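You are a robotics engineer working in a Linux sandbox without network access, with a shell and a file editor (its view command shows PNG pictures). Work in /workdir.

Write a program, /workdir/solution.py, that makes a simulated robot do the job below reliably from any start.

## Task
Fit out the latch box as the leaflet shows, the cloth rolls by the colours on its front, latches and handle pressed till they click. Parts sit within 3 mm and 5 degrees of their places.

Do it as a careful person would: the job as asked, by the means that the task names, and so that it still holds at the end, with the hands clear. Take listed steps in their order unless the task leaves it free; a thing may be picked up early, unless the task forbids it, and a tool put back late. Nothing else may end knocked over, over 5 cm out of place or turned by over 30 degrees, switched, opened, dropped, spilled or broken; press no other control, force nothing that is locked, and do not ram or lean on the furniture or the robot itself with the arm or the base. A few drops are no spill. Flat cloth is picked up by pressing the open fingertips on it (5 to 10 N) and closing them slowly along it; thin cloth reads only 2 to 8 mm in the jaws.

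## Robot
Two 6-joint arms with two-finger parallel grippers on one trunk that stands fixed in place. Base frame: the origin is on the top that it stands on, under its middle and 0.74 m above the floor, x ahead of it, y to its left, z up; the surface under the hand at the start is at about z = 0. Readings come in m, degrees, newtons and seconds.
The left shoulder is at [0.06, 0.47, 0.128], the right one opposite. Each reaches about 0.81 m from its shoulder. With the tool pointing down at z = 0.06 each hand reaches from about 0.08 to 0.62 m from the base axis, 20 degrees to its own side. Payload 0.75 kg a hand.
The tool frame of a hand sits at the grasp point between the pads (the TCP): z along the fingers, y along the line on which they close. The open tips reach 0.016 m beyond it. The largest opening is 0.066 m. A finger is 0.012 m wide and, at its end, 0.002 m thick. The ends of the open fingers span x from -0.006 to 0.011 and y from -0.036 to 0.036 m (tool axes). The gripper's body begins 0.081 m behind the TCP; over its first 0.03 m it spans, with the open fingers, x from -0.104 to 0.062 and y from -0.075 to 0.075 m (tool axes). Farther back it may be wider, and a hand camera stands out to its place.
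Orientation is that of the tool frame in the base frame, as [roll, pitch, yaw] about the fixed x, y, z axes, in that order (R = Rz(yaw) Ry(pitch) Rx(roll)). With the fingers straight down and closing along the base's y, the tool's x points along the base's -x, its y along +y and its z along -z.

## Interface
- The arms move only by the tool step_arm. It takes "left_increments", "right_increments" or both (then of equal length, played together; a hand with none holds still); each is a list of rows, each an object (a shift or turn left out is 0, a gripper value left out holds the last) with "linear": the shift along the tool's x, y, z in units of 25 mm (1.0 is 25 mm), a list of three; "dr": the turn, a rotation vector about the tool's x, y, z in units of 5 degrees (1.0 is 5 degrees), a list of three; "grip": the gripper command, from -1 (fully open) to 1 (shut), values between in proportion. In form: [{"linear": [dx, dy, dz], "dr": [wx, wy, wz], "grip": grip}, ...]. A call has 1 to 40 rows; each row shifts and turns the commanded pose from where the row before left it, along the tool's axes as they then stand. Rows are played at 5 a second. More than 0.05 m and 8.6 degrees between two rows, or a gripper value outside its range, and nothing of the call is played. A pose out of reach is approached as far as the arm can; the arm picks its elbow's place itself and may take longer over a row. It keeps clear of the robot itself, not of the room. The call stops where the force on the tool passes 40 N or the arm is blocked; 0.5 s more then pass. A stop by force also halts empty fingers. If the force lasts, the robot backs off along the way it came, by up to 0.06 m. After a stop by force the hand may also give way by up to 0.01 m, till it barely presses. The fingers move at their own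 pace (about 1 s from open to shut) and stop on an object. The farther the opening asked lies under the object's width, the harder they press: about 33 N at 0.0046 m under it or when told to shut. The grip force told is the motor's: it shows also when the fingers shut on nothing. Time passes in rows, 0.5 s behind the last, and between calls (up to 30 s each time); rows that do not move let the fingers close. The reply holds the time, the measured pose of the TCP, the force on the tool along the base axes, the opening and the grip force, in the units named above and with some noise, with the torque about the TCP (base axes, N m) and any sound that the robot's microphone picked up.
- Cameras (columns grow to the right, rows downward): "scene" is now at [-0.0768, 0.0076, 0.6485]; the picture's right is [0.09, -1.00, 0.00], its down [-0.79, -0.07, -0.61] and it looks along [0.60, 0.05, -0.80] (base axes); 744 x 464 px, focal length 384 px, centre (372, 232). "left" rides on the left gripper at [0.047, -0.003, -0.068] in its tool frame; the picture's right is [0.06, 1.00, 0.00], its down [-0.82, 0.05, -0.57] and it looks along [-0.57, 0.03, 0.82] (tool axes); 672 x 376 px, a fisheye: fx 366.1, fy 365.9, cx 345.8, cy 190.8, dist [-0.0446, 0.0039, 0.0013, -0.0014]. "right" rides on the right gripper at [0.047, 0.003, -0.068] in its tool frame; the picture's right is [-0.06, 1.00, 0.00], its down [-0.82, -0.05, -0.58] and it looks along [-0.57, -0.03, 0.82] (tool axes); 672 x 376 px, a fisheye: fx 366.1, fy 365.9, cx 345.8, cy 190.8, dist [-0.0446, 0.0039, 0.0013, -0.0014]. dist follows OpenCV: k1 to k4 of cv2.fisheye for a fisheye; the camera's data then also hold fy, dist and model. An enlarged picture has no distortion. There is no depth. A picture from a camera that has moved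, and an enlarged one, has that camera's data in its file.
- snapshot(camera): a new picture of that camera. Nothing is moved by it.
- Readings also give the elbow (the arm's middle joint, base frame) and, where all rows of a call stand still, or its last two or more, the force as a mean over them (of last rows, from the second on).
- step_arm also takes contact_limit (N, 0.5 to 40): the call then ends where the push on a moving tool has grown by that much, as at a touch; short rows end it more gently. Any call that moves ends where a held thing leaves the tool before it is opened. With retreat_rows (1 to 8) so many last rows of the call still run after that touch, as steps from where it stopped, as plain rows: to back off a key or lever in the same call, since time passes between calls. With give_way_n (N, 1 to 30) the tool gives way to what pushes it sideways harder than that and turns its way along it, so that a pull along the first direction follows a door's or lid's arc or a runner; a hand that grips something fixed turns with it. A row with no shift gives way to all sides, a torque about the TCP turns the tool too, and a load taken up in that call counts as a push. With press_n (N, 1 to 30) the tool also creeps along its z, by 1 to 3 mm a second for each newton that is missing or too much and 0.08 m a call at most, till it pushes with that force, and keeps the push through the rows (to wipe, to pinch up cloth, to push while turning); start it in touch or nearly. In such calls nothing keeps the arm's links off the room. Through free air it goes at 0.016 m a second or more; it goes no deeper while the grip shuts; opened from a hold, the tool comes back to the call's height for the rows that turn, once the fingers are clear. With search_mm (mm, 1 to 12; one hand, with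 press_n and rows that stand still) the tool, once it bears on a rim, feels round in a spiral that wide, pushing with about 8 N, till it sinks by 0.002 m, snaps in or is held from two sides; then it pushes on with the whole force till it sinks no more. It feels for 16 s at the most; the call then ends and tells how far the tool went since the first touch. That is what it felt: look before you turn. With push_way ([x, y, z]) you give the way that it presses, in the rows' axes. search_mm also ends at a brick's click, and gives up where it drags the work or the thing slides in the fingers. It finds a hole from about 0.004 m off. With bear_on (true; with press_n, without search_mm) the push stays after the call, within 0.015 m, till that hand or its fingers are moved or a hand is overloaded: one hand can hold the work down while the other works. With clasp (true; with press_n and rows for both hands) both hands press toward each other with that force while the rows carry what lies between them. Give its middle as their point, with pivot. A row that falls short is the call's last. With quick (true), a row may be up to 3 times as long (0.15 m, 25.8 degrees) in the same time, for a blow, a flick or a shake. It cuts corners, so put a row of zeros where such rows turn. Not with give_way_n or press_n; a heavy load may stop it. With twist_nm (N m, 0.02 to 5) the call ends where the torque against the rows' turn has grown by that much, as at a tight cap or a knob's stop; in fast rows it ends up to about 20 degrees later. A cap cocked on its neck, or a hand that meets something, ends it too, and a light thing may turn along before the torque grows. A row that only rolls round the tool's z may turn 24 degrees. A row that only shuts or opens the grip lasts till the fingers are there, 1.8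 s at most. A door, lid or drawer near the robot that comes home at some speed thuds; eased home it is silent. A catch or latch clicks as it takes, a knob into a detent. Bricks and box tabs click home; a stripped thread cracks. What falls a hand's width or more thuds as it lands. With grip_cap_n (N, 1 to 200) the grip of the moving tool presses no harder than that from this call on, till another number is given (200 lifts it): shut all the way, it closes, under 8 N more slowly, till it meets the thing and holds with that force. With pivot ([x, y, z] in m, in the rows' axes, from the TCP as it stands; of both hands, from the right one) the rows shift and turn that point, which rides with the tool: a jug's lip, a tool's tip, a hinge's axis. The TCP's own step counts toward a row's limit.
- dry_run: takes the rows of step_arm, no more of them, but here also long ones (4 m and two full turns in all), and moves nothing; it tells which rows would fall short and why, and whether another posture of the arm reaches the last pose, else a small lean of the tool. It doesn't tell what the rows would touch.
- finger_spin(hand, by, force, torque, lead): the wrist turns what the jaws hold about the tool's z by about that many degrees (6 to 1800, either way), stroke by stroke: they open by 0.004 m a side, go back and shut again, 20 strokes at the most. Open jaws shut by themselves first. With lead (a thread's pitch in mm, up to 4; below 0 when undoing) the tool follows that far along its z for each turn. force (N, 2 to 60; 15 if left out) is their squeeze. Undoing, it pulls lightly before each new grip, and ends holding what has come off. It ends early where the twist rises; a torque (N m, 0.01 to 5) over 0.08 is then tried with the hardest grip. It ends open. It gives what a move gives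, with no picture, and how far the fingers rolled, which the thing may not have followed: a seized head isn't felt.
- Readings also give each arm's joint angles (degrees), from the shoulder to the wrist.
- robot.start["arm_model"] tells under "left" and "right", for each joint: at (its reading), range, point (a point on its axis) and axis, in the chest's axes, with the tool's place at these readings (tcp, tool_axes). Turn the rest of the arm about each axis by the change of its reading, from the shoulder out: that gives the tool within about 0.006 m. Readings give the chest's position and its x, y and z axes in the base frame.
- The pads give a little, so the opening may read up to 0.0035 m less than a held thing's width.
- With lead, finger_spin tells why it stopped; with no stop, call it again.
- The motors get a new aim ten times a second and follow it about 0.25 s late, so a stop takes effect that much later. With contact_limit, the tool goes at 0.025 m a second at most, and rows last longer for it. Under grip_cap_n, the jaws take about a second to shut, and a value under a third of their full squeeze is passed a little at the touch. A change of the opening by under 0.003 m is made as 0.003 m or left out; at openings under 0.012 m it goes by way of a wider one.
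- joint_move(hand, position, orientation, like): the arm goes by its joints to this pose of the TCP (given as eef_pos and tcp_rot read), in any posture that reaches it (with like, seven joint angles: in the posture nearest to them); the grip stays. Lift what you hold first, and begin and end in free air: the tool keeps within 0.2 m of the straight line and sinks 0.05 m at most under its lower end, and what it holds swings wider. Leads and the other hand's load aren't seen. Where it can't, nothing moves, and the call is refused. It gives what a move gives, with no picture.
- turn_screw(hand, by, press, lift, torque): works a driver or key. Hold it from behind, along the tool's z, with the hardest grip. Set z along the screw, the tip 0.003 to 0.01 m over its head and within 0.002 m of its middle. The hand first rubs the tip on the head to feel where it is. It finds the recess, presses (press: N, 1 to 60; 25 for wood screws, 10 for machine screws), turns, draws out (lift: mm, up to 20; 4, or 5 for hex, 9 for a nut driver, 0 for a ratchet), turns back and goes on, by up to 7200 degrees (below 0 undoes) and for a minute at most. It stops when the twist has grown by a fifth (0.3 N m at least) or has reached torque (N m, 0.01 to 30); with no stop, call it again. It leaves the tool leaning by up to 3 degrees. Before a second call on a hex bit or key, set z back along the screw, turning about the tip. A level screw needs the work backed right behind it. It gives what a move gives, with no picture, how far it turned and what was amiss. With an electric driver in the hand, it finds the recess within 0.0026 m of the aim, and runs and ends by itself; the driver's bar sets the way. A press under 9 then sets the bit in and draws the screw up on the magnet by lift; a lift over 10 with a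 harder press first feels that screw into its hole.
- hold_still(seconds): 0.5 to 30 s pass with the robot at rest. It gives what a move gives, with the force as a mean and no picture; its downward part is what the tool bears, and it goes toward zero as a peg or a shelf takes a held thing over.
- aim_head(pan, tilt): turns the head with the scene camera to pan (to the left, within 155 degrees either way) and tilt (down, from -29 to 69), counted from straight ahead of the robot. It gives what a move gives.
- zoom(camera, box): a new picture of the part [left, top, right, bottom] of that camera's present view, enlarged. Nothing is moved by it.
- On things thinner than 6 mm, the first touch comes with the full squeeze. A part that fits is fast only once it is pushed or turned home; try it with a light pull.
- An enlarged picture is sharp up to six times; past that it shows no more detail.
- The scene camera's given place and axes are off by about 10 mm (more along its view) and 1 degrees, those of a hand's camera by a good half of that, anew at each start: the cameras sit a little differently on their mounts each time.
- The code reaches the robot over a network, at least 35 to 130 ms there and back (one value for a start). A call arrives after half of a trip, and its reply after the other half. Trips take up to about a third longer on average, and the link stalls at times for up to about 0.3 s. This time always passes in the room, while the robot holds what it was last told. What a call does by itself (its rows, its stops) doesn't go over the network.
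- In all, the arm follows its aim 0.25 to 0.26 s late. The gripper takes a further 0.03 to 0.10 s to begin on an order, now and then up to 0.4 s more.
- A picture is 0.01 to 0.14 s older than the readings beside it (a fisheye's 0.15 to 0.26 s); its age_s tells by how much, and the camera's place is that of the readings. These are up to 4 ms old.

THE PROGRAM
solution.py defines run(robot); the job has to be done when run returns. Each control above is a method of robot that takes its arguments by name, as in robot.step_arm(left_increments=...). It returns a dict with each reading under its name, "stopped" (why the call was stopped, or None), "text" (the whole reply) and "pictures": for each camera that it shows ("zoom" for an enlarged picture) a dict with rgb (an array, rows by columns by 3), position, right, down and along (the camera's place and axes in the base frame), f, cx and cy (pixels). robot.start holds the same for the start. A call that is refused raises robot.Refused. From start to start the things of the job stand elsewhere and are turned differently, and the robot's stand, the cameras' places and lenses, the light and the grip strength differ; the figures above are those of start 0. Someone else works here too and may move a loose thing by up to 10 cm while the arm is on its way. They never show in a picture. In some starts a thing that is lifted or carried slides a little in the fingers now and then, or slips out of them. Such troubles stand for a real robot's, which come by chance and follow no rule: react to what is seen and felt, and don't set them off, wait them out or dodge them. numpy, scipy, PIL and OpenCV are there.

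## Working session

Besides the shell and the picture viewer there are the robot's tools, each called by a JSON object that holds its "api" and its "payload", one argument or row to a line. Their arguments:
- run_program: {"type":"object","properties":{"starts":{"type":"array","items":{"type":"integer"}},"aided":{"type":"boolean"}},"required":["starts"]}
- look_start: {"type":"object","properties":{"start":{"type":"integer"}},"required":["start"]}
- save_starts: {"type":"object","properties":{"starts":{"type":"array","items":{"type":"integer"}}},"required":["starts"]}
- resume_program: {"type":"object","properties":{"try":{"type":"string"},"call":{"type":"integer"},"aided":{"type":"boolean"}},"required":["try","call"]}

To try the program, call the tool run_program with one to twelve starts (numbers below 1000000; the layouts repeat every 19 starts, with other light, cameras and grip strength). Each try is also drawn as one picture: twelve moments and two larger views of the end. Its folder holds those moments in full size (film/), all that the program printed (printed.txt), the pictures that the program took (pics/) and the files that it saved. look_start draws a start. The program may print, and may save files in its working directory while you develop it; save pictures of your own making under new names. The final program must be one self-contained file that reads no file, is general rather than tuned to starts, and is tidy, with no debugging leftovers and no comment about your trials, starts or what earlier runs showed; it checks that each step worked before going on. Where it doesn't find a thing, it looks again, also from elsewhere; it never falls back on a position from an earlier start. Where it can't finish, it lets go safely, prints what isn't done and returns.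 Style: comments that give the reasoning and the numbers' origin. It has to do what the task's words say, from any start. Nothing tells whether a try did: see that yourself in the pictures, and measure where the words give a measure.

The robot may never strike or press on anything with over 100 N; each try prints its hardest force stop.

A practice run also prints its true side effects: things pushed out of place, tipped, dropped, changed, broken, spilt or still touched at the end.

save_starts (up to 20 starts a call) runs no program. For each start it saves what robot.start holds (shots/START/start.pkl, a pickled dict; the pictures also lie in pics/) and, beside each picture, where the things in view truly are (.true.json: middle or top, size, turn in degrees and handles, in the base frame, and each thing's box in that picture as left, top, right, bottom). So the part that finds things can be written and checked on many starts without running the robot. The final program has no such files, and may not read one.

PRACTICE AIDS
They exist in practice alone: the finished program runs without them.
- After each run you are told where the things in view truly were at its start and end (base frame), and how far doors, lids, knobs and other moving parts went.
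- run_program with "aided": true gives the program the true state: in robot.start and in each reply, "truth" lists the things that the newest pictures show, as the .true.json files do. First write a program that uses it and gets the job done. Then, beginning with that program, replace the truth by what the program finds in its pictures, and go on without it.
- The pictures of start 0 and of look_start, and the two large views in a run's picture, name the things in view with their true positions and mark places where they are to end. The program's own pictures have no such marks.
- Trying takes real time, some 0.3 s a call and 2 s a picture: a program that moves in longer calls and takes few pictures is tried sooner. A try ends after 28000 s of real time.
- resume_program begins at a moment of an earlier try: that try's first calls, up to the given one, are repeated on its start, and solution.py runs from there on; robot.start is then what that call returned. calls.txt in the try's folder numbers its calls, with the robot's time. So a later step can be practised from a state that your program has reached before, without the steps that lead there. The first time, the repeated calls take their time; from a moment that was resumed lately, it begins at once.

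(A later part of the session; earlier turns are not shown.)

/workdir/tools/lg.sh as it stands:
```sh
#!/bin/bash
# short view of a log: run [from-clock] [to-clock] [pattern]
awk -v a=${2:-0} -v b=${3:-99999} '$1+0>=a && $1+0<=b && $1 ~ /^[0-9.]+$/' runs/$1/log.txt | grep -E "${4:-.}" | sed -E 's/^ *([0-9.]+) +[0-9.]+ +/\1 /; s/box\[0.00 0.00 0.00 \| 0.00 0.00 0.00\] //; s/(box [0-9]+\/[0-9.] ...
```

{"api": "run_program", "payload": {
  "starts": [832888,602711,862892,85488,509609,800248,275343,39626,1481,153658,696027,615974],
  "aided": true
}}

```text
start 832888: the program ran to its end; ended at 1770 s after 871 calls; force stops 1, the hardest at 40 N; side effects: none; picture: runs/026_start832888/film.png
truly, at the start (base frame, m): long divider middle [0.456, -0.211, 0.041], turned -90.0 degrees; short divider middle [0.241, -0.111, 0.041], turned -90.0 degrees; short divider middle [0.241, -0.156, 0.041], turned -90.0 degrees; short divider middle [0.241, -0.201, 0.041], turned -90.0 degrees; short divider middle [0.241, -0.246, 0.041], turned -90.0 degrees; blue cloth roll middle [0.29, 0.319, 0.054], turned -90.0 degrees; blue cloth roll middle [0.213, 0.489, 0.054], turned -90.0 degrees; pink cloth roll middle [0.444, 0.489, 0.054], turned -90.0 degrees; pink cloth roll middle [0.367, 0.489, 0.054], turned -90.0 degrees; green cloth roll middle [0.213, 0.319, 0.054], turned -90.0 degrees; green cloth roll middle [0.419, 0.434, 0.054], turned -143.0 degrees; yellow cloth roll middle [0.338, 0.438, 0.054], turned 53.0 degrees; yellow cloth roll middle [0.29, 0.489, 0.054], turned -90.0 degrees; purple cloth roll middle [0.444, 0.319, 0.054], turned -90.0 degrees; purple cloth roll middle [0.367, 0.319, 0.054], turned -90.0 degrees; clear lid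 middle [0.416, 0.094, 0.035], turned -90.0 degrees
truly, at the end (base frame, m): long divider middle [0.24, 0.093, 0.045], turned -90.0 degrees; short divider middle [0.241, 0.17, 0.045], turned -90.0 degrees; short divider middle [0.241, 0.118, 0.045], turned -90.0 degrees; short divider middle [0.24, 0.068, 0.045], turned -90.0 degrees; short divider middle [0.24, 0.017, 0.045], turned -90.0 degrees; blue cloth roll middle [0.265, 0.195, 0.058], turned -120.0 degrees; blue cloth roll middle [0.214, 0.195, 0.058], turned -149.0 degrees; pink cloth roll middle [0.214, 0.145, 0.058], turned -134.0 degrees; pink cloth roll middle [0.266, 0.146, 0.058], turned -150.0 degrees; green cloth roll middle [0.265, 0.094, 0.058], turned -106.0 degrees; green cloth roll middle [0.214, 0.093, 0.058], turned 157.0 degrees; yellow cloth roll middle [0.265, 0.042, 0.058], turned 8.0 degrees; yellow cloth roll middle [0.214, 0.042, 0.058], turned -150.0 degrees; purple cloth roll middle [0.214, -0.008, 0.058], turned -120.0 degrees; purple cloth roll middle [0.266, -0.01, 0.058], turned -105.0 degrees; clear lid middle [0.24, 0.093, 0.099], turned -90.0 degrees
1573 Setback: the latch is not seen where it was.
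1618 Setback: the latch is not seen where it was.
1754 While pressing: stopped in row 4 (right hand): the force on the tool passed its limit at 4
1769 The box is fitted out.

start 602711: the program ran to its end; ended at 1642 s after 857 calls; force stops 1, the hardest at 40 N; side effects: none; picture: runs/026_start602711/film.png
truly, at the start (base frame, m): long divider middle [0.456, -0.211, 0.041], turned -90.0 degrees; short divider middle [0.241, -0.111, 0.041], turned -90.0 degrees; short divider middle [0.241, -0.156, 0.041], turned -90.0 degrees; short divider middle [0.241, -0.201, 0.041], turned -90.0 degrees; short divider middle [0.241, -0.246, 0.041], turned -90.0 degrees; blue cloth roll middle [0.29, 0.319, 0.054], turned -90.0 degrees; blue cloth roll middle [0.213, 0.489, 0.054], turned -90.0 degrees; pink cloth roll middle [0.444, 0.489, 0.054], turned -90.0 degrees; pink cloth roll middle [0.367, 0.489, 0.054], turned -90.0 degrees; green cloth roll middle [0.213, 0.319, 0.054], turned -90.0 degrees; green cloth roll middle [0.444, 0.404, 0.054], turned -90.0 degrees; yellow cloth roll middle [0.367, 0.404, 0.054], turned -90.0 degrees; yellow cloth roll middle [0.29, 0.489, 0.054], turned -90.0 degrees; purple cloth roll middle [0.444, 0.319, 0.054], turned -90.0 degrees; purple cloth roll middle [0.367, 0.319, 0.054], turned -90.0 degrees; clear lid middle [0.416, 0.094, 0.035], turned -90.0 degrees
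truly, at the end (base frame, m): long divider middle [0.241, 0.094, 0.045], turned -90.0 degrees; short divider middle [0.241, 0.17, 0.045], turned -90.0 degrees; short divider middle [0.241, 0.119, 0.045], turned -90.0 degrees; short divider middle [0.241, 0.069, 0.045], turned -90.0 degrees; short divider middle [0.24, 0.017, 0.045], turned -91.0 degrees; blue cloth roll middle [0.267, 0.196, 0.058], turned -121.0 degrees; blue cloth roll middle [0.216, 0.197, 0.058], turned -135.0 degrees; pink cloth roll middle [0.216, 0.145, 0.058], turned -136.0 degrees; pink cloth roll middle [0.267, 0.144, 0.058], turned -150.0 degrees; green cloth roll middle [0.267, 0.093, 0.058], turned -105.0 degrees; green cloth roll middle [0.215, 0.093, 0.058], turned -136.0 degrees; yellow cloth roll middle [0.266, 0.043, 0.058], turned -121.0 degrees; yellow cloth roll middle [0.215, 0.043, 0.058], turned 134.0 degrees; purple cloth roll middle [0.214, -0.007, 0.058], turned -106.0 degrees; purple cloth roll middle [0.267, -0.009, 0.058], turned -105.0 degrees; clear lid middle [0.241, 0.093, 0.099], turned -90.0 degrees
1626 While pressing: stopped in row 5 (right hand): the force on the tool passed its limit at 4
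1642 The box is fitted out.

start 862892: the program ran to its end; ended at 1614 s after 798 calls; force stops 0; side effects: none; picture: runs/026_start862892/film.png
truly, at the start (base frame, m): long divider middle [0.456, -0.311, 0.041], turned -90.0 degrees; short divider middle [0.241, -0.211, 0.041], turned -90.0 degrees; short divider middle [0.241, -0.256, 0.041], turned -90.0 degrees; short divider middle [0.241, -0.301, 0.041], turned -90.0 degrees; short divider middle [0.241, -0.346, 0.041], turned -90.0 degrees; blue cloth roll middle [0.275, 0.221, 0.054], turned 79.0 degrees; blue cloth roll middle [0.191, 0.418, 0.054], turned -82.0 degrees; pink cloth roll middle [0.444, 0.389, 0.054], turned -90.0 degrees; pink cloth roll middle [0.367, 0.389, 0.054], turned -90.0 degrees; green cloth roll middle [0.213, 0.219, 0.054], turned -90.0 degrees; green cloth roll middle [0.444, 0.304, 0.054], turned -90.0 degrees; yellow cloth roll middle [0.367, 0.304, 0.054], turned -90.0 degrees; yellow cloth roll middle [0.29, 0.389, 0.054], turned -90.0 degrees; purple cloth roll middle [0.444, 0.219, 0.054], turned -90.0 degrees; purple cloth roll middle [0.367, 0.219, 0.054], turned -90.0 degrees; clear lid middle [0.416, -0.006, 0.035], turned -90.0 degrees
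truly, at the end (base frame, m): long divider middle [0.241, -0.006, 0.045], turned -90.0 degrees; short divider middle [0.241, 0.071, 0.045], turned -90.0 degrees; short divider middle [0.241, 0.02, 0.045], turned -90.0 degrees; short divider middle [0.241, -0.031, 0.045], turned -90.0 degrees; short divider middle [0.242, -0.082, 0.045], turned -90.0 degrees; blue cloth roll middle [0.267, 0.097, 0.058], turned 64.0 degrees; blue cloth roll middle [0.215, 0.097, 0.058], turned -142.0 degrees; pink cloth roll middle [0.216, 0.046, 0.058], turned -120.0 degrees; pink cloth roll middle [0.267, 0.045, 0.058], turned -120.0 degrees; green cloth roll middle [0.267, -0.006, 0.058], turned -75.0 degrees; green cloth roll middle [0.215, -0.006, 0.058], turned -105.0 degrees; yellow cloth roll middle [0.267, -0.057, 0.058], turned -105.0 degrees; yellow cloth roll middle [0.216, -0.057, 0.058], turned -105.0 degrees; purple cloth roll middle [0.216, -0.107, 0.058], turned -120.0 degrees; purple cloth roll middle [0.268, -0.107, 0.058], turned -120.0 degrees; clear lid middle [0.241, -0.006, 0.099], turned -90.0 degrees
1614 The box is fitted out.

start 85488: the program ran to its end; ended at 1532 s after 768 calls; force stops 0; side effects: none; picture: runs/026_start85488/film.png
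truly, at the start (base frame, m): long divider middle [0.456, -0.311, 0.041], turned -90.0 degrees; short divider middle [0.241, -0.211, 0.041], turned -90.0 degrees; short divider middle [0.241, -0.256, 0.041], turned -90.0 degrees; short divider middle [0.241, -0.301, 0.041], turned -90.0 degrees; short divider middle [0.241, -0.346, 0.041], turned -90.0 degrees; blue cloth roll middle [0.275, 0.221, 0.054], turned 79.0 degrees; blue cloth roll middle [0.191, 0.418, 0.054], turned -82.0 degrees; pink cloth roll middle [0.444, 0.389, 0.054], turned -90.0 degrees; pink cloth roll middle [0.367, 0.389, 0.054], turned -90.0 degrees; green cloth roll middle [0.213, 0.219, 0.054], turned -90.0 degrees; green cloth roll middle [0.444, 0.304, 0.054], turned -90.0 degrees; yellow cloth roll middle [0.367, 0.304, 0.054], turned -90.0 degrees; yellow cloth roll middle [0.29, 0.389, 0.054], turned -90.0 degrees; purple cloth roll middle [0.444, 0.219, 0.054], turned -90.0 degrees; purple cloth roll middle [0.367, 0.219, 0.054], turned -90.0 degrees; clear lid middle [0.416, -0.006, 0.035], turned -90.0 degrees
truly, at the end (base frame, m): long divider middle [0.24, -0.007, 0.045], turned -90.0 degrees; short divider middle [0.24, 0.07, 0.045], turned -90.0 degrees; short divider middle [0.24, 0.019, 0.045], turned -90.0 degrees; short divider middle [0.241, -0.032, 0.045], turned -90.0 degrees; short divider middle [0.24, -0.083, 0.045], turned -90.0 degrees; blue cloth roll middle [0.267, 0.095, 0.058], turned 64.0 degrees; blue cloth roll middle [0.215, 0.095, 0.058], turned -141.0 degrees; pink cloth roll middle [0.215, 0.044, 0.058], turned -120.0 degrees; pink cloth roll middle [0.267, 0.044, 0.058], turned -120.0 degrees; green cloth roll middle [0.266, -0.007, 0.058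], turned -75.0 degrees; green cloth roll middle [0.215, -0.006, 0.058], turned -104.0 degrees; yellow cloth roll middle [0.264, -0.058, 0.058], turned -104.0 degrees; yellow cloth roll middle [0.214, -0.058, 0.058], turned -105.0 degrees; purple cloth roll middle [0.214, -0.109, 0.058], turned -120.0 degrees; purple cloth roll middle [0.266, -0.109, 0.058], turned -120.0 degrees; clear lid middle [0.24, -0.007, 0.099], turned -90.0 degrees
1532 The box is fitted out.

start 509609: the program ran to its end; ended at 1720 s after 856 calls; force stops 0; side effects: none; picture: runs/026_start509609/film.png
truly, at the start (base frame, m): long divider middle [0.456, -0.361, 0.041], turned -90.0 degrees; short divider middle [0.241, -0.261, 0.041], turned -90.0 degrees; short divider middle [0.241, -0.306, 0.041], turned -90.0 degrees; short divider middle [0.241, -0.351, 0.041], turned -90.0 degrees; short divider middle [0.241, -0.396, 0.041], turned -90.0 degrees; blue cloth roll middle [0.29, 0.169, 0.054], turned -90.0 degrees; blue cloth roll middle [0.213, 0.339, 0.054], turned -90.0 degrees; pink cloth roll middle [0.444, 0.339, 0.054], turned -90.0 degrees; pink cloth roll middle [0.367, 0.339, 0.054], turned -90.0 degrees; green cloth roll middle [0.213, 0.169, 0.054], turned -90.0 degrees; green cloth roll middle [0.444, 0.254, 0.054], turned -90.0 degrees; yellow cloth roll middle [0.338, 0.288, 0.054], turned -117.0 degrees; yellow cloth roll middle [0.29, 0.339, 0.054], turned -90.0 degrees; purple cloth roll middle [0.444, 0.169, 0.054], turned -90.0 degrees; purple cloth roll middle [0.367, 0.169, 0.054], turned -90.0 degrees; clear lid middle [0.416, -0.056, 0.035], turned -90.0 degrees
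truly, at the end (base frame, m): long divider middle [0.241, -0.057, 0.045], turned -90.0 degrees; short divider middle [0.241, 0.019, 0.045], turned -90.0 degrees; short divider middle [0.242, -0.031, 0.045], turned -90.0 degrees; short divider middle [0.242, -0.082, 0.045], turned -90.0 degrees; short divider middle [0.242, -0.133, 0.045], turned -90.0 degrees; blue cloth roll middle [0.266, 0.046, 0.058], turned -105.0 degrees; blue cloth roll middle [0.214, 0.046, 0.058], turned -90.0 degrees; pink cloth roll middle [0.215, -0.006, 0.058], turned -120.0 degrees; pink cloth roll middle [0.266, -0.004, 0.058], turned -105.0 degrees; green cloth roll middle [0.267, -0.057, 0.058], turned -75.0 degrees; green cloth roll middle [0.215, -0.058, 0.058], turned -105.0 degrees; yellow cloth roll middle [0.268, -0.108, 0.058], turned -178.0 degrees; yellow cloth roll middle [0.216, -0.108, 0.058], turned -101.0 degrees; purple cloth roll middle [0.216, -0.158, 0.058], turned -180.0 degrees; purple cloth roll middle [0.267, -0.158, 0.058], turned -176.0 degrees; clear lid middle [0.242, -0.057, 0.099], turned -90.0 degrees
1309 Trying again: the latch does not sit right.
1309 Trying again: no clear way was found for the hand.
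1309 Setback: no clear way was found for the hand.
1720 The box is fitted out.

start 800248: the program ran to its end; ended at 1556 s after 820 calls; force stops 0; side effects: none; picture: runs/026_start800248/film.png
truly, at the start (base frame, m): long divider middle [0.456, -0.311, 0.041], turned -90.0 degrees; short divider middle [0.241, -0.211, 0.041], turned -90.0 degrees; short divider middle [0.241, -0.256, 0.041], turned -90.0 degrees; short divider middle [0.241, -0.301, 0.041], turned -90.0 degrees; short divider middle [0.241, -0.346, 0.041], turned -90.0 degrees; blue cloth roll middle [0.273, 0.218, 0.054], turned -15.0 degrees; blue cloth roll middle [0.183, 0.388, 0.054], turned -78.0 degrees; pink cloth roll middle [0.444, 0.389, 0.054], turned -90.0 degrees; pink cloth roll middle [0.367, 0.389, 0.054], turned -90.0 degrees; green cloth roll middle [0.213, 0.219, 0.054], turned -90.0 degrees; green cloth roll middle [0.444, 0.304, 0.054], turned -90.0 degrees; yellow cloth roll middle [0.367, 0.304, 0.054], turned -90.0 degrees; yellow cloth roll middle [0.29, 0.389, 0.054], turned -90.0 degrees; purple cloth roll middle [0.444, 0.219, 0.054], turned -90.0 degrees; purple cloth roll middle [0.367, 0.219, 0.054], turned -90.0 degrees; clear lid middle [0.416, -0.006, 0.035], turned -90.0 degrees
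truly, at the end (base frame, m): long divider middle [0.241, -0.005, 0.045], turned -90.0 degrees; short divider middle [0.241, 0.071, 0.045], turned -90.0 degrees; short divider middle [0.241, 0.02, 0.045], turned -90.0 degrees; short divider middle [0.241, -0.031, 0.045], turned -90.0 degrees; short divider middle [0.242, -0.082, 0.045], turned -90.0 degrees; blue cloth roll middle [0.267, 0.097, 0.058], turned -30.0 degrees; blue cloth roll middle [0.215, 0.097, 0.058], turned -123.0 degrees; pink cloth roll middle [0.215, 0.045, 0.058], turned -120.0 degrees; pink cloth roll middle [0.267, 0.046, 0.058], turned -135.0 degrees; green cloth roll middle [0.268, -0.005, 0.058], turned -78.0 degrees; green cloth roll middle [0.214, -0.005, 0.058], turned -105.0 degrees; yellow cloth roll middle [0.266, -0.055, 0.058], turned -105.0 degrees; yellow cloth roll middle [0.215, -0.056, 0.058], turned -120.0 degrees; purple cloth roll middle [0.215, -0.105, 0.058], turned -105.0 degrees; purple cloth roll middle [0.268, -0.107, 0.058], turned -130.0 degrees; clear lid middle [0.242, -0.005, 0.099], turned -90.0 degrees
1556 The box is fitted out.

start 275343: the program ran to its end; ended at 3789 s after 1298 calls; force stops 0; side effects: none; picture: runs/026_start275343/film.png
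truly, at the start (base frame, m): long divider middle [0.456, -0.311, 0.041], turned -90.0 degrees; short divider middle [0.241, -0.211, 0.041], turned -90.0 degrees; short divider middle [0.241, -0.256, 0.041], turned -90.0 degrees; short divider middle [0.241, -0.301, 0.041], turned -90.0 degrees; short divider middle [0.241, -0.346, 0.041], turned -90.0 degrees; blue cloth roll middle [0.29, 0.219, 0.054], turned -90.0 degrees; blue cloth roll middle [0.213, 0.389, 0.054], turned -90.0 degrees; pink cloth roll middle [0.444, 0.389, 0.054], turned -90.0 degrees; pink cloth roll middle [0.367, 0.389, 0.054], turned -90.0 degrees; green cloth roll middle [0.213, 0.219, 0.054], turned -90.0 degrees; green cloth roll middle [0.444, 0.304, 0.054], turned -90.0 degrees; yellow cloth roll middle [0.367, 0.304, 0.054], turned -90.0 degrees; yellow cloth roll middle [0.29, 0.389, 0.054], turned -90.0 degrees; purple cloth roll middle [0.444, 0.219, 0.054], turned -90.0 degrees; purple cloth roll middle [0.367, 0.219, 0.054], turned -90.0 degrees; clear lid middle [0.366, 0.027, 0.035], turned 89.0 degrees
truly, at the end (base frame, m): long divider middle [0.24, -0.005, 0.045], turned -90.0 degrees; short divider middle [0.24, 0.072, 0.045], turned -90.0 degrees; short divider middle [0.24, 0.02, 0.045], turned -90.0 degrees; short divider middle [0.241, -0.081, 0.045], turned -90.0 degrees; blue cloth roll middle [0.265, 0.098, 0.058], turned -105.0 degrees; blue cloth roll middle [0.215, 0.097, 0.058], turned -105.0 degrees; pink cloth roll middle [0.215, 0.047, 0.058], turned -120.0 degrees; pink cloth roll middle [0.265, 0.046, 0.058], turned -150.0 degrees; green cloth roll middle [0.265, -0.005, 0.058], turned -75.0 degrees; green cloth roll middle [0.215, -0.006,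 0.058], turned -105.0 degrees; yellow cloth roll middle [0.266, -0.057, 0.058], turned -106.0 degrees; yellow cloth roll middle [0.215, -0.055, 0.058], turned -120.0 degrees; purple cloth roll middle [0.214, -0.107, 0.058], turned -105.0 degrees; purple cloth roll middle [0.267, -0.105, 0.058], turned -120.0 degrees; clear lid middle [0.24, -0.005, 0.099], turned 90.0 degrees; push latch middle [0.24, 0.138, 0.09], turned 90.0 degrees
209 Trying again: the short divider does not sit right.
1314 Setback: the latch is not seen where it was.
1644 Setback: no part for the right latch is found or within reach.
1824 Setback: no part for the right latch is found or within reach.
2001 Setback: no part for the right latch is found or within reach.
2177 Setback: no part for the right latch is found or within reach.
2357 Setback: no part for the right latch is found or within reach.
2534 Setback: no part for the right latch is found or within reach.
2710 Setback: no part for the right latch is found or within reach.
2887 Setback: no part for the right latch is found or within reach.
3065 Setback: no part for the right latch is found or within reach.
3247 Setback: no part for the right latch is found or within reach.
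3426 Setback: no part for the right latch is found or within reach.
3507 Setback: no part for the right latch is found or within reach.
3591 Setback: no part for the right latch is found or within reach.
3779 Setback: no part for the right latch is found or within reach.
3779 Giving up: too many tries have failed.
3789 Not done: the right latch, the handle.

start 39626: the program ran to its end; ended at 1619 s after 831 calls; force stops 0; side effects: none; picture: runs/026_start39626/film.png
truly, at the start (base frame, m): long divider middle [0.456, -0.361, 0.041], turned -90.0 degrees; short divider middle [0.241, -0.261, 0.041], turned -90.0 degrees; short divider middle [0.241, -0.306, 0.041], turned -90.0 degrees; short divider middle [0.241, -0.351, 0.041], turned -90.0 degrees; short divider middle [0.241, -0.396, 0.041], turned -90.0 degrees; blue cloth roll middle [0.29, 0.169, 0.054], turned -90.0 degrees; blue cloth roll middle [0.213, 0.339, 0.054], turned -90.0 degrees; pink cloth roll middle [0.444, 0.339, 0.054], turned -90.0 degrees; pink cloth roll middle [0.367, 0.339, 0.054], turned -90.0 degrees; green cloth roll middle [0.213, 0.169, 0.054], turned -90.0 degrees; green cloth roll middle [0.414, 0.271, 0.054], turned 165.0 degrees; yellow cloth roll middle [0.336, 0.273, 0.054], turned -99.0 degrees; yellow cloth roll middle [0.279, 0.374, 0.054], turned 22.0 degrees; purple cloth roll middle [0.444, 0.169, 0.054], turned -90.0 degrees; purple cloth roll middle [0.367, 0.169, 0.054], turned -90.0 degrees; clear lid middle [0.416, -0.056, 0.035], turned -90.0 degrees
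truly, at the end (base frame, m): long divider middle [0.241, -0.055, 0.045], turned -90.0 degrees; short divider middle [0.241, 0.021, 0.045], turned -90.0 degrees; short divider middle [0.241, -0.03, 0.045], turned -90.0 degrees; short divider middle [0.241, -0.081, 0.045], turned -90.0 degrees; short divider middle [0.242, -0.132, 0.045], turned -90.0 degrees; blue cloth roll middle [0.266, 0.046, 0.058], turned -106.0 degrees; blue cloth roll middle [0.215, 0.048, 0.058], turned -180.0 degrees; pink cloth roll middle [0.215, -0.003, 0.058], turned -120.0 degrees; pink cloth roll middle [0.267, -0.005, 0.058], turned -105.0 degrees; green cloth roll middle [0.267, -0.055, 0.058], turned -75.0 degrees; green cloth roll middle [0.214, -0.056, 0.058], turned 150.0 degrees; yellow cloth roll middle [0.268, -0.105, 0.058], turned -143.0 degrees; yellow cloth roll middle [0.214, -0.107, 0.058], turned 8.0 degrees; purple cloth roll middle [0.215, -0.158, 0.058], turned 165.0 degrees; purple cloth roll middle [0.266, -0.157, 0.058], turned -165.0 degrees; clear lid middle [0.242, -0.055, 0.099], turned -90.0 degrees
1619 The box is fitted out.

start 1481: the program ran to its end; ended at 1744 s after 881 calls; force stops 3, the hardest at 40 N; side effects: none; picture: runs/026_start1481/film.png
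truly, at the start (base frame, m): long divider middle [0.456, -0.361, 0.041], turned -90.0 degrees; short divider middle [0.241, -0.261, 0.041], turned -90.0 degrees; short divider middle [0.241, -0.306, 0.041], turned -90.0 degrees; short divider middle [0.241, -0.351, 0.041], turned -90.0 degrees; short divider middle [0.241, -0.396, 0.041], turned -90.0 degrees; blue cloth roll middle [0.29, 0.169, 0.054], turned -90.0 degrees; blue cloth roll middle [0.213, 0.339, 0.054], turned -90.0 degrees; pink cloth roll middle [0.444, 0.339, 0.054], turned -90.0 degrees; pink cloth roll middle [0.367, 0.339, 0.054], turned -90.0 degrees; green cloth roll middle [0.213, 0.165, 0.054], turned 177.0 degrees; green cloth roll middle [0.444, 0.254, 0.054], turned -90.0 degrees; yellow cloth roll middle [0.367, 0.254, 0.054], turned -90.0 degrees; yellow cloth roll middle [0.29, 0.339, 0.054], turned -90.0 degrees; purple cloth roll middle [0.444, 0.169, 0.054], turned -90.0 degrees; purple cloth roll middle [0.367, 0.169, 0.054], turned -90.0 degrees; clear lid middle [0.416, -0.056, 0.035], turned -90.0 degrees
truly, at the end (base frame, m): long divider middle [0.241, -0.055, 0.045], turned -90.0 degrees; short divider middle [0.24, 0.022, 0.045], turned -90.0 degrees; short divider middle [0.242, -0.03, 0.045], turned -90.0 degrees; short divider middle [0.242, -0.08, 0.045], turned -90.0 degrees; short divider middle [0.242, -0.131, 0.045], turned -89.0 degrees; blue cloth roll middle [0.266, 0.047, 0.058], turned -120.0 degrees; blue cloth roll middle [0.215, 0.047, 0.058], turned -89.0 degrees; pink cloth roll middle [0.216, -0.004, 0.058], turned -120.0 degrees; pink cloth roll middle [0.267, -0.003, 0.058], turned -120.0 degrees; green cloth roll middle [0.267, -0.055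, 0.058], turned -168.0 degrees; green cloth roll middle [0.215, -0.056, 0.058], turned -104.0 degrees; yellow cloth roll middle [0.268, -0.104, 0.058], turned -134.0 degrees; yellow cloth roll middle [0.216, -0.106, 0.058], turned -101.0 degrees; purple cloth roll middle [0.216, -0.158, 0.058], turned -165.0 degrees; purple cloth roll middle [0.268, -0.158, 0.058], turned -153.0 degrees; clear lid middle [0.242, -0.055, 0.099], turned -90.0 degrees
1323 Trying again: stopped in row 3 (right hand): the force on the tool passed its limit at 40 
1323 Trying again: no clear way was found for the hand.
1323 Setback: no clear way was found for the hand.
1329 Trying again: stopped in row 2 (right hand): the force on the tool passed its limit at 40 
1331 Trying again: stopped in row 3 (right hand): the force on the tool passed its limit at 40 
1744 The box is fitted out.

start 153658: the program ran to its end; ended at 1677 s after 866 calls; force stops 0; side effects: none; picture: runs/026_start153658/film.png
truly, at the start (base frame, m): long divider middle [0.456, -0.261, 0.041], turned -90.0 degrees; short divider middle [0.241, -0.161, 0.041], turned -90.0 degrees; short divider middle [0.241, -0.206, 0.041], turned -90.0 degrees; short divider middle [0.241, -0.251, 0.041], turned -90.0 degrees; short divider middle [0.241, -0.296, 0.041], turned -90.0 degrees; blue cloth roll middle [0.29, 0.269, 0.054], turned -90.0 degrees; blue cloth roll middle [0.213, 0.439, 0.054], turned -90.0 degrees; pink cloth roll middle [0.444, 0.439, 0.054], turned -90.0 degrees; pink cloth roll middle [0.367, 0.439, 0.054], turned -90.0 degrees; green cloth roll middle [0.213, 0.269, 0.054], turned -90.0 degrees; green cloth roll middle [0.444, 0.354, 0.054], turned -90.0 degrees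; yellow cloth roll middle [0.337, 0.351, 0.054], turned -135.0 degrees; yellow cloth roll middle [0.29, 0.439, 0.054], turned -90.0 degrees; purple cloth roll middle [0.444, 0.269, 0.054], turned -90.0 degrees; purple cloth roll middle [0.367, 0.269, 0.054], turned -90.0 degrees; clear lid middle [0.416, 0.044, 0.035], turned -90.0 degrees
truly, at the end (base frame, m): long divider middle [0.241, 0.044, 0.045], turned -90.0 degrees; short divider middle [0.241, 0.121, 0.045], turned -90.0 degrees; short divider middle [0.242, 0.07, 0.045], turned -90.0 degrees; short divider middle [0.241, 0.018, 0.045], turned -90.0 degrees; short divider middle [0.241, -0.032, 0.045], turned -90.0 degrees; blue cloth roll middle [0.267, 0.147, 0.058], turned -105.0 degrees; blue cloth roll middle [0.216, 0.147, 0.058], turned -120.0 degrees; pink cloth roll middle [0.215, 0.095, 0.058], turned -135.0 degrees; pink cloth roll middle [0.267, 0.096, 0.058], turned -158.0 degrees; green cloth roll middle [0.267, 0.044, 0.058], turned -75.0 degrees; green cloth roll middle [0.217, 0.045, 0.058], turned 135.0 degrees; yellow cloth roll middle [0.266, -0.006, 0.058], turned -150.0 degrees; yellow cloth roll middle [0.214, -0.006, 0.058], turned -120.0 degrees; purple cloth roll middle [0.215, -0.056, 0.058], turned -105.0 degrees; purple cloth roll middle [0.266, -0.057, 0.058], turned -105.0 degrees; clear lid middle [0.242, 0.044, 0.099], turned -90.0 degrees
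1677 The box is fitted out.

start 696027: the program ran to its end; ended at 1630 s after 819 calls; force stops 0; side effects: none; picture: runs/026_start696027/film.png
truly, at the start (base frame, m): long divider middle [0.456, -0.311, 0.041], turned -90.0 degrees; short divider middle [0.241, -0.211, 0.041], turned -90.0 degrees; short divider middle [0.241, -0.256, 0.041], turned -90.0 degrees; short divider middle [0.241, -0.301, 0.041], turned -90.0 degrees; short divider middle [0.241, -0.346, 0.041], turned -90.0 degrees; blue cloth roll middle [0.29, 0.219, 0.054], turned -90.0 degrees; blue cloth roll middle [0.213, 0.389, 0.054], turned -90.0 degrees; pink cloth roll middle [0.444, 0.389, 0.054], turned -90.0 degrees; pink cloth roll middle [0.367, 0.389, 0.054], turned -90.0 degrees; green cloth roll middle [0.213, 0.219, 0.054], turned -90.0 degrees; green cloth roll middle [0.444, 0.304, 0.054], turned -90.0 degrees; yellow cloth roll middle [0.355, 0.31, 0.054], turned 11.0 degrees; yellow cloth roll middle [0.29, 0.389, 0.054], turned -90.0 degrees; purple cloth roll middle [0.444, 0.219, 0.054], turned -90.0 degrees; purple cloth roll middle [0.367, 0.219, 0.054], turned -90.0 degrees; clear lid middle [0.416, -0.006, 0.035], turned -90.0 degrees
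truly, at the end (base frame, m): long divider middle [0.241, -0.005, 0.045], turned -90.0 degrees; short divider middle [0.241, 0.072, 0.045], turned -90.0 degrees; short divider middle [0.241, 0.021, 0.045], turned -90.0 degrees; short divider middle [0.241, -0.03, 0.045], turned -90.0 degrees; short divider middle [0.241, -0.082, 0.045], turned -90.0 degrees; blue cloth roll middle [0.266, 0.097, 0.058], turned -105.0 degrees; blue cloth roll middle [0.214, 0.097, 0.058], turned -105.0 degrees; pink cloth roll middle [0.215, 0.047, 0.058], turned 150.0 degrees; pink cloth roll middle [0.266, 0.047, 0.058], turned -150.0 degrees; green cloth roll middle [0.267, -0.005, 0.058], turned -75.0 degrees; green cloth roll middle [0.214, -0.004, 0.058], turned -105.0 degrees; yellow cloth roll middle [0.266, -0.056, 0.058], turned -4.0 degrees; yellow cloth roll middle [0.214, -0.056, 0.058], turned -120.0 degrees; purple cloth roll middle [0.215, -0.106, 0.058], turned -104.0 degrees; purple cloth roll middle [0.266, -0.107, 0.058], turned -120.0 degrees; clear lid middle [0.241, -0.004, 0.099], turned -90.0 degrees
1629 The box is fitted out.

start 615974: the program ran to its end; ended at 1538 s after 803 calls; force stops 0; side effects: none; picture: runs/026_start615974/film.png
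truly, at the start (base frame, m): long divider middle [0.456, -0.311, 0.041], turned -90.0 degrees; short divider middle [0.241, -0.211, 0.041], turned -90.0 degrees; short divider middle [0.241, -0.256, 0.041], turned -90.0 degrees; short divider middle [0.241, -0.301, 0.041], turned -90.0 degrees; short divider middle [0.241, -0.346, 0.041], turned -90.0 degrees; blue cloth roll middle [0.29, 0.219, 0.054], turned -90.0 degrees; blue cloth roll middle [0.213, 0.389, 0.054], turned -90.0 degrees; pink cloth roll middle [0.444, 0.389, 0.054], turned -90.0 degrees; pink cloth roll middle [0.367, 0.389, 0.054], turned -90.0 degrees; green cloth roll middle [0.213, 0.219, 0.054], turned -90.0 degrees; green cloth roll middle [0.416, 0.309, 0.054], turned -164.0 degrees; yellow cloth roll middle [0.367, 0.304, 0.054], turned -90.0 degrees; yellow cloth roll middle [0.29, 0.389, 0.054], turned -90.0 degrees; purple cloth roll middle [0.444, 0.219, 0.054], turned -90.0 degrees; purple cloth roll middle [0.367, 0.219, 0.054], turned -90.0 degrees; clear lid middle [0.416, -0.006, 0.035], turned -90.0 degrees
truly, at the end (base frame, m): long divider middle [0.241, -0.006, 0.045], turned -90.0 degrees; short divider middle [0.241, 0.07, 0.045], turned -90.0 degrees; short divider middle [0.24, 0.02, 0.045], turned -90.0 degrees; short divider middle [0.241, -0.032, 0.045], turned -90.0 degrees; short divider middle [0.24, -0.082, 0.045], turned -90.0 degrees; blue cloth roll middle [0.267, 0.096, 0.058], turned -105.0 degrees; blue cloth roll middle [0.214, 0.097, 0.058], turned -105.0 degrees; pink cloth roll middle [0.217, 0.046, 0.058], turned -120.0 degrees; pink cloth roll middle [0.267, 0.045, 0.058], turned -120.0 degrees; green cloth roll middle [0.267, -0.006,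 0.058], turned -75.0 degrees; green cloth roll middle [0.215, -0.005, 0.058], turned -179.0 degrees; yellow cloth roll middle [0.266, -0.057, 0.058], turned -105.0 degrees; yellow cloth roll middle [0.214, -0.058, 0.058], turned -120.0 degrees; purple cloth roll middle [0.215, -0.108, 0.058], turned -105.0 degrees; purple cloth roll middle [0.266, -0.108, 0.058], turned -120.0 degrees; clear lid middle [0.241, -0.006, 0.099], turned -90.0 degrees
723 Setback: the cloth roll has not been seen clearly.
1538 The box is fitted out.
```

```bash
cd /workdir; W=230 tools/lg.sh 026_start275343 1200 2010 "=====|PRINT|sight|      latch|heard|CHANGED" | cut -c1-220 | head -60
```

```text
1200.9 sight lid (-1.1 1.1 74.0 | 0 0.0 -179.9) 1.04 ERR [-0.1  0.1 -0.1]
1200.9 ===== latch (-20.2 -400.0 11.4 | 0.0 0.0 -0.3) -> (-1.0 144.2 70.5 | 0.0 0.0 0.1) 13.2s None
1200.9 ===== latch (59.8 -400.0 11.4 | 0.0 0.0 -0.4) -> (-1.0 144.2 70.5 | 0.0 0.0 0.1) 25.6s ('right', 'cost 18.1', 'via', '(-145.0 -178.0 8.0 | -90.0 0.0 0.0)', 'tilt 55 35', 'bend 128 86')
1247.5 sight latch (60.0 -400.1 11.4 | 0 0 -0.1) 0.79 
1254.2 sight latch (60.1 -400.2 11.4 | 0 0 -0.0) 0.72 
1273.0 sight latch (-146.5 -178.2 21.9 | -89.3 -0.4 -0.3) 0.93 
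1277.5 sight latch (-146.1 -177.5 7.6 | -90.1 0.0 0.0) 0.86 
1281.5 sight latch (-146.4 -177.3 8.0 | -90.0 0.0 0.2) 0.81 
1281.5 ===== latch (-146.4 -177.3 8.0 | -90.0 0.0 0.2) -> (-1.0 144.2 70.5 | 0.0 0.0 0.1) 10.3s ('left', 'cost 6.4', 'via', '(-1.0 144.2 70.5 | 0.0 0.0 0.1)', 'tilt 35 55', 'bend 65 131')
1313.8 sight latch (-146.4 -177.2 8.0 | 90.0 0 -179.8) 0.01 
1313.8 PRINT Setback: the latch is not seen where it was.
1313.8 look True CHANGED
1328.6 latch 7 (-20.2 -399.9 11.4 | 0.0 0.0 -0.4) 62 0.84 0.84
1328.6 latch 7 None 39 0.62 0.00
1343.6 latch 7 None 27 0.22 0.00
1352.0 latch 7 None 21 0.43 0.00
1362.0 latch 7 None 40 0.20 0.00
1375.9 latch 7 None 48 0.25 0.00
1383.5 latch 7 None 37 0.27 0.00
1393.7 latch 7 None 45 0.13 0.00
1403.6 latch 7 (-98.8 -366.5 29.5 | 112.2 -34.0 -11.1) 34 0.74 0.74
1403.6 ===== latch (-98.8 -366.5 29.5 | 112.2 -34.0 -11.1) -> (-1.1 144.2 70.5 | 0.0 0.0 0.1) 1.4s None
1403.6 ===== latch (-20.2 -399.9 11.4 | 0.0 0.0 -0.4) -> (-1.1 144.2 70.5 | 0.0 0.0 0.1) 13.6s None
1403.6 ===== latch (-98.8 -366.5 29.5 | 112.2 -34.0 -11.1) -> (-0.6 -142.0 70.5 | 0.0 0.0 0.1) 1.6s None
1403.6 ===== latch (-20.2 -399.9 11.4 | 0.0 0.0 -0.4) -> (-0.6 -142.0 70.5 | 0.0 0.0 0.1) 6.6s ('right', 'cost 6.0', 'via', '(60.0 -400.0 11.4 | 0.0 0.0 0.0)', 'tilt 0 0', 'bend 139 125')
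1437.7 look True CHANGED
1437.7 sight latch (-20.1 -400.0 11.4 | 0 0 -0.1) 0.98 
1442.2 sight latch (-20.1 -400.1 11.4 | 0 0 -0.1) 0.90 
1452.2 sight latch (59.7 -401.3 42.1 | -1.2 -0.3 -0.1) 0.88 
1456.2 sight latch (59.2 -399.9 31.1 | 0 0.3 -0.1) 0.85 
1464.6 sight latch (61.5 -400.6 11.4 | -0.6 0.9 -0.0) 0.85 
1468.6 sight latch (61.4 -399.9 11.4 | 0 0 -0.0) 0.97 
1468.6 ===== latch (-98.8 -366.5 29.5 | 112.2 -34.0 -11.1) -> (-1.1 144.2 70.5 | 0.0 0.0 0.1) 1.3s None
1468.6 ===== latch (61.4 -399.9 11.4 | 0 0 -0.0) -> (-1.1 144.2 70.5 | 0.0 0.0 0.1) 20.3s ('right', 'cost 18.2', 'via', '(-145.0 -178.0 8.0 | -90.0 0.0 0.0)', 'tilt 55 35', 'bend 129 86')
1499.9 sight latch (61.3 -399.9 11.4 | 0 0 -0.0) 0.81 
1504.7 sight latch (61.6 -399.9 11.4 | 0 0 -0.0) 0.75 
1521.3 sight latch (-144.8 -177.4 22.5 | -89.1 -0.3 -0.4) 0.88 
1525.8 sight latch (-144.7 -178.1 7.7 | -89.8 -0.2 -0.2) 0.86 
1530.6 sight latch (-145.0 -177.8 8.0 | -90.0 0.0 -0.2) 0.85 
1530.6 ===== latch (-145.0 -177.8 8.0 | -90.0 0.0 -0.2) -> (-1.0 144.2 70.5 | 0.0 0.0 0.1) 8.6s ('left', 'cost 6.4', 'via', '(-1.0 144.2 70.5 | 0.0 0.0 0.1)', 'tilt 35 55', 'bend 65 131')
1560.7 sight latch (-145.0 -177.9 8.0 | 90.0 0 179.8) 0.89 
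1567.3 sight latch (-144.7 -178.4 8.0 | 90.0 0 179.9) 0.70 
1590.7 sight latch (-1.3 143.3 100.8 | -0.2 0.1 0.1) 0.85 
1594.4 sight latch (-0.4 143.6 91.1 | 0.0 0 0.1) 0.84 
1603.7 sight latch (-1.5 143.8 71.2 | -0.4 0.5 0.2) 0.90 
1609.2 sight latch (-1.4 144.1 71.6 | -0.3 0.4 0.1) 0.93 
1609.2 ===== latch (-1.4 144.1 71.6 | -0.3 0.4 0.1) -> (-1.1 144.1 70.5 | 0.0 0.0 0.1) 1.8s ('left', 'cost 0.5', 'via', '(-1.1 144.1 70.5 | 0.0 0.0 -179.9)', 'tilt 12 12', 'bend 102 102')
1623.1 sight latch (-1.1 144.0 71.4 | 0.2 0.0 -179.9) 0.95 
1628.2 sight latch (-1.0 143.9 71.8 | 0.2 0.1 180.0) 0.82 
1633.2 sight latch (-0.4 144.0 72.0 | 0.2 0.3 -180.0) 0.79 
1638.6 << step_arm None ['heard: snap']
1643.5 sight latch (-0.7 143.9 70.6 | 0.2 0.3 -179.8) 0.96 
1643.5 ===== latch (-98.8 -366.5 29.5 | 112.2 -34.0 -11.1) -> (-0.5 -142.1 70.5 | 0.0 0.0 0.1) 1.3s None
1643.5 PRINT Setback: no part for the right latch is found or within reach.
1654.7 latch 7 None 40 0.25 0.07
1668.2 latch 7 None 35 0.26 0.00
1676.4 latch 7 (52.4 -124.0 14.0 | 1.0 0.1 90.2) 23 0.57 0.54
1685.1 latch 7 None 28 0.54 0.43
1698.9 latch 7 None 72 0.28 0.00
1706.8 latch 7 None 38 0.26 0.00
```

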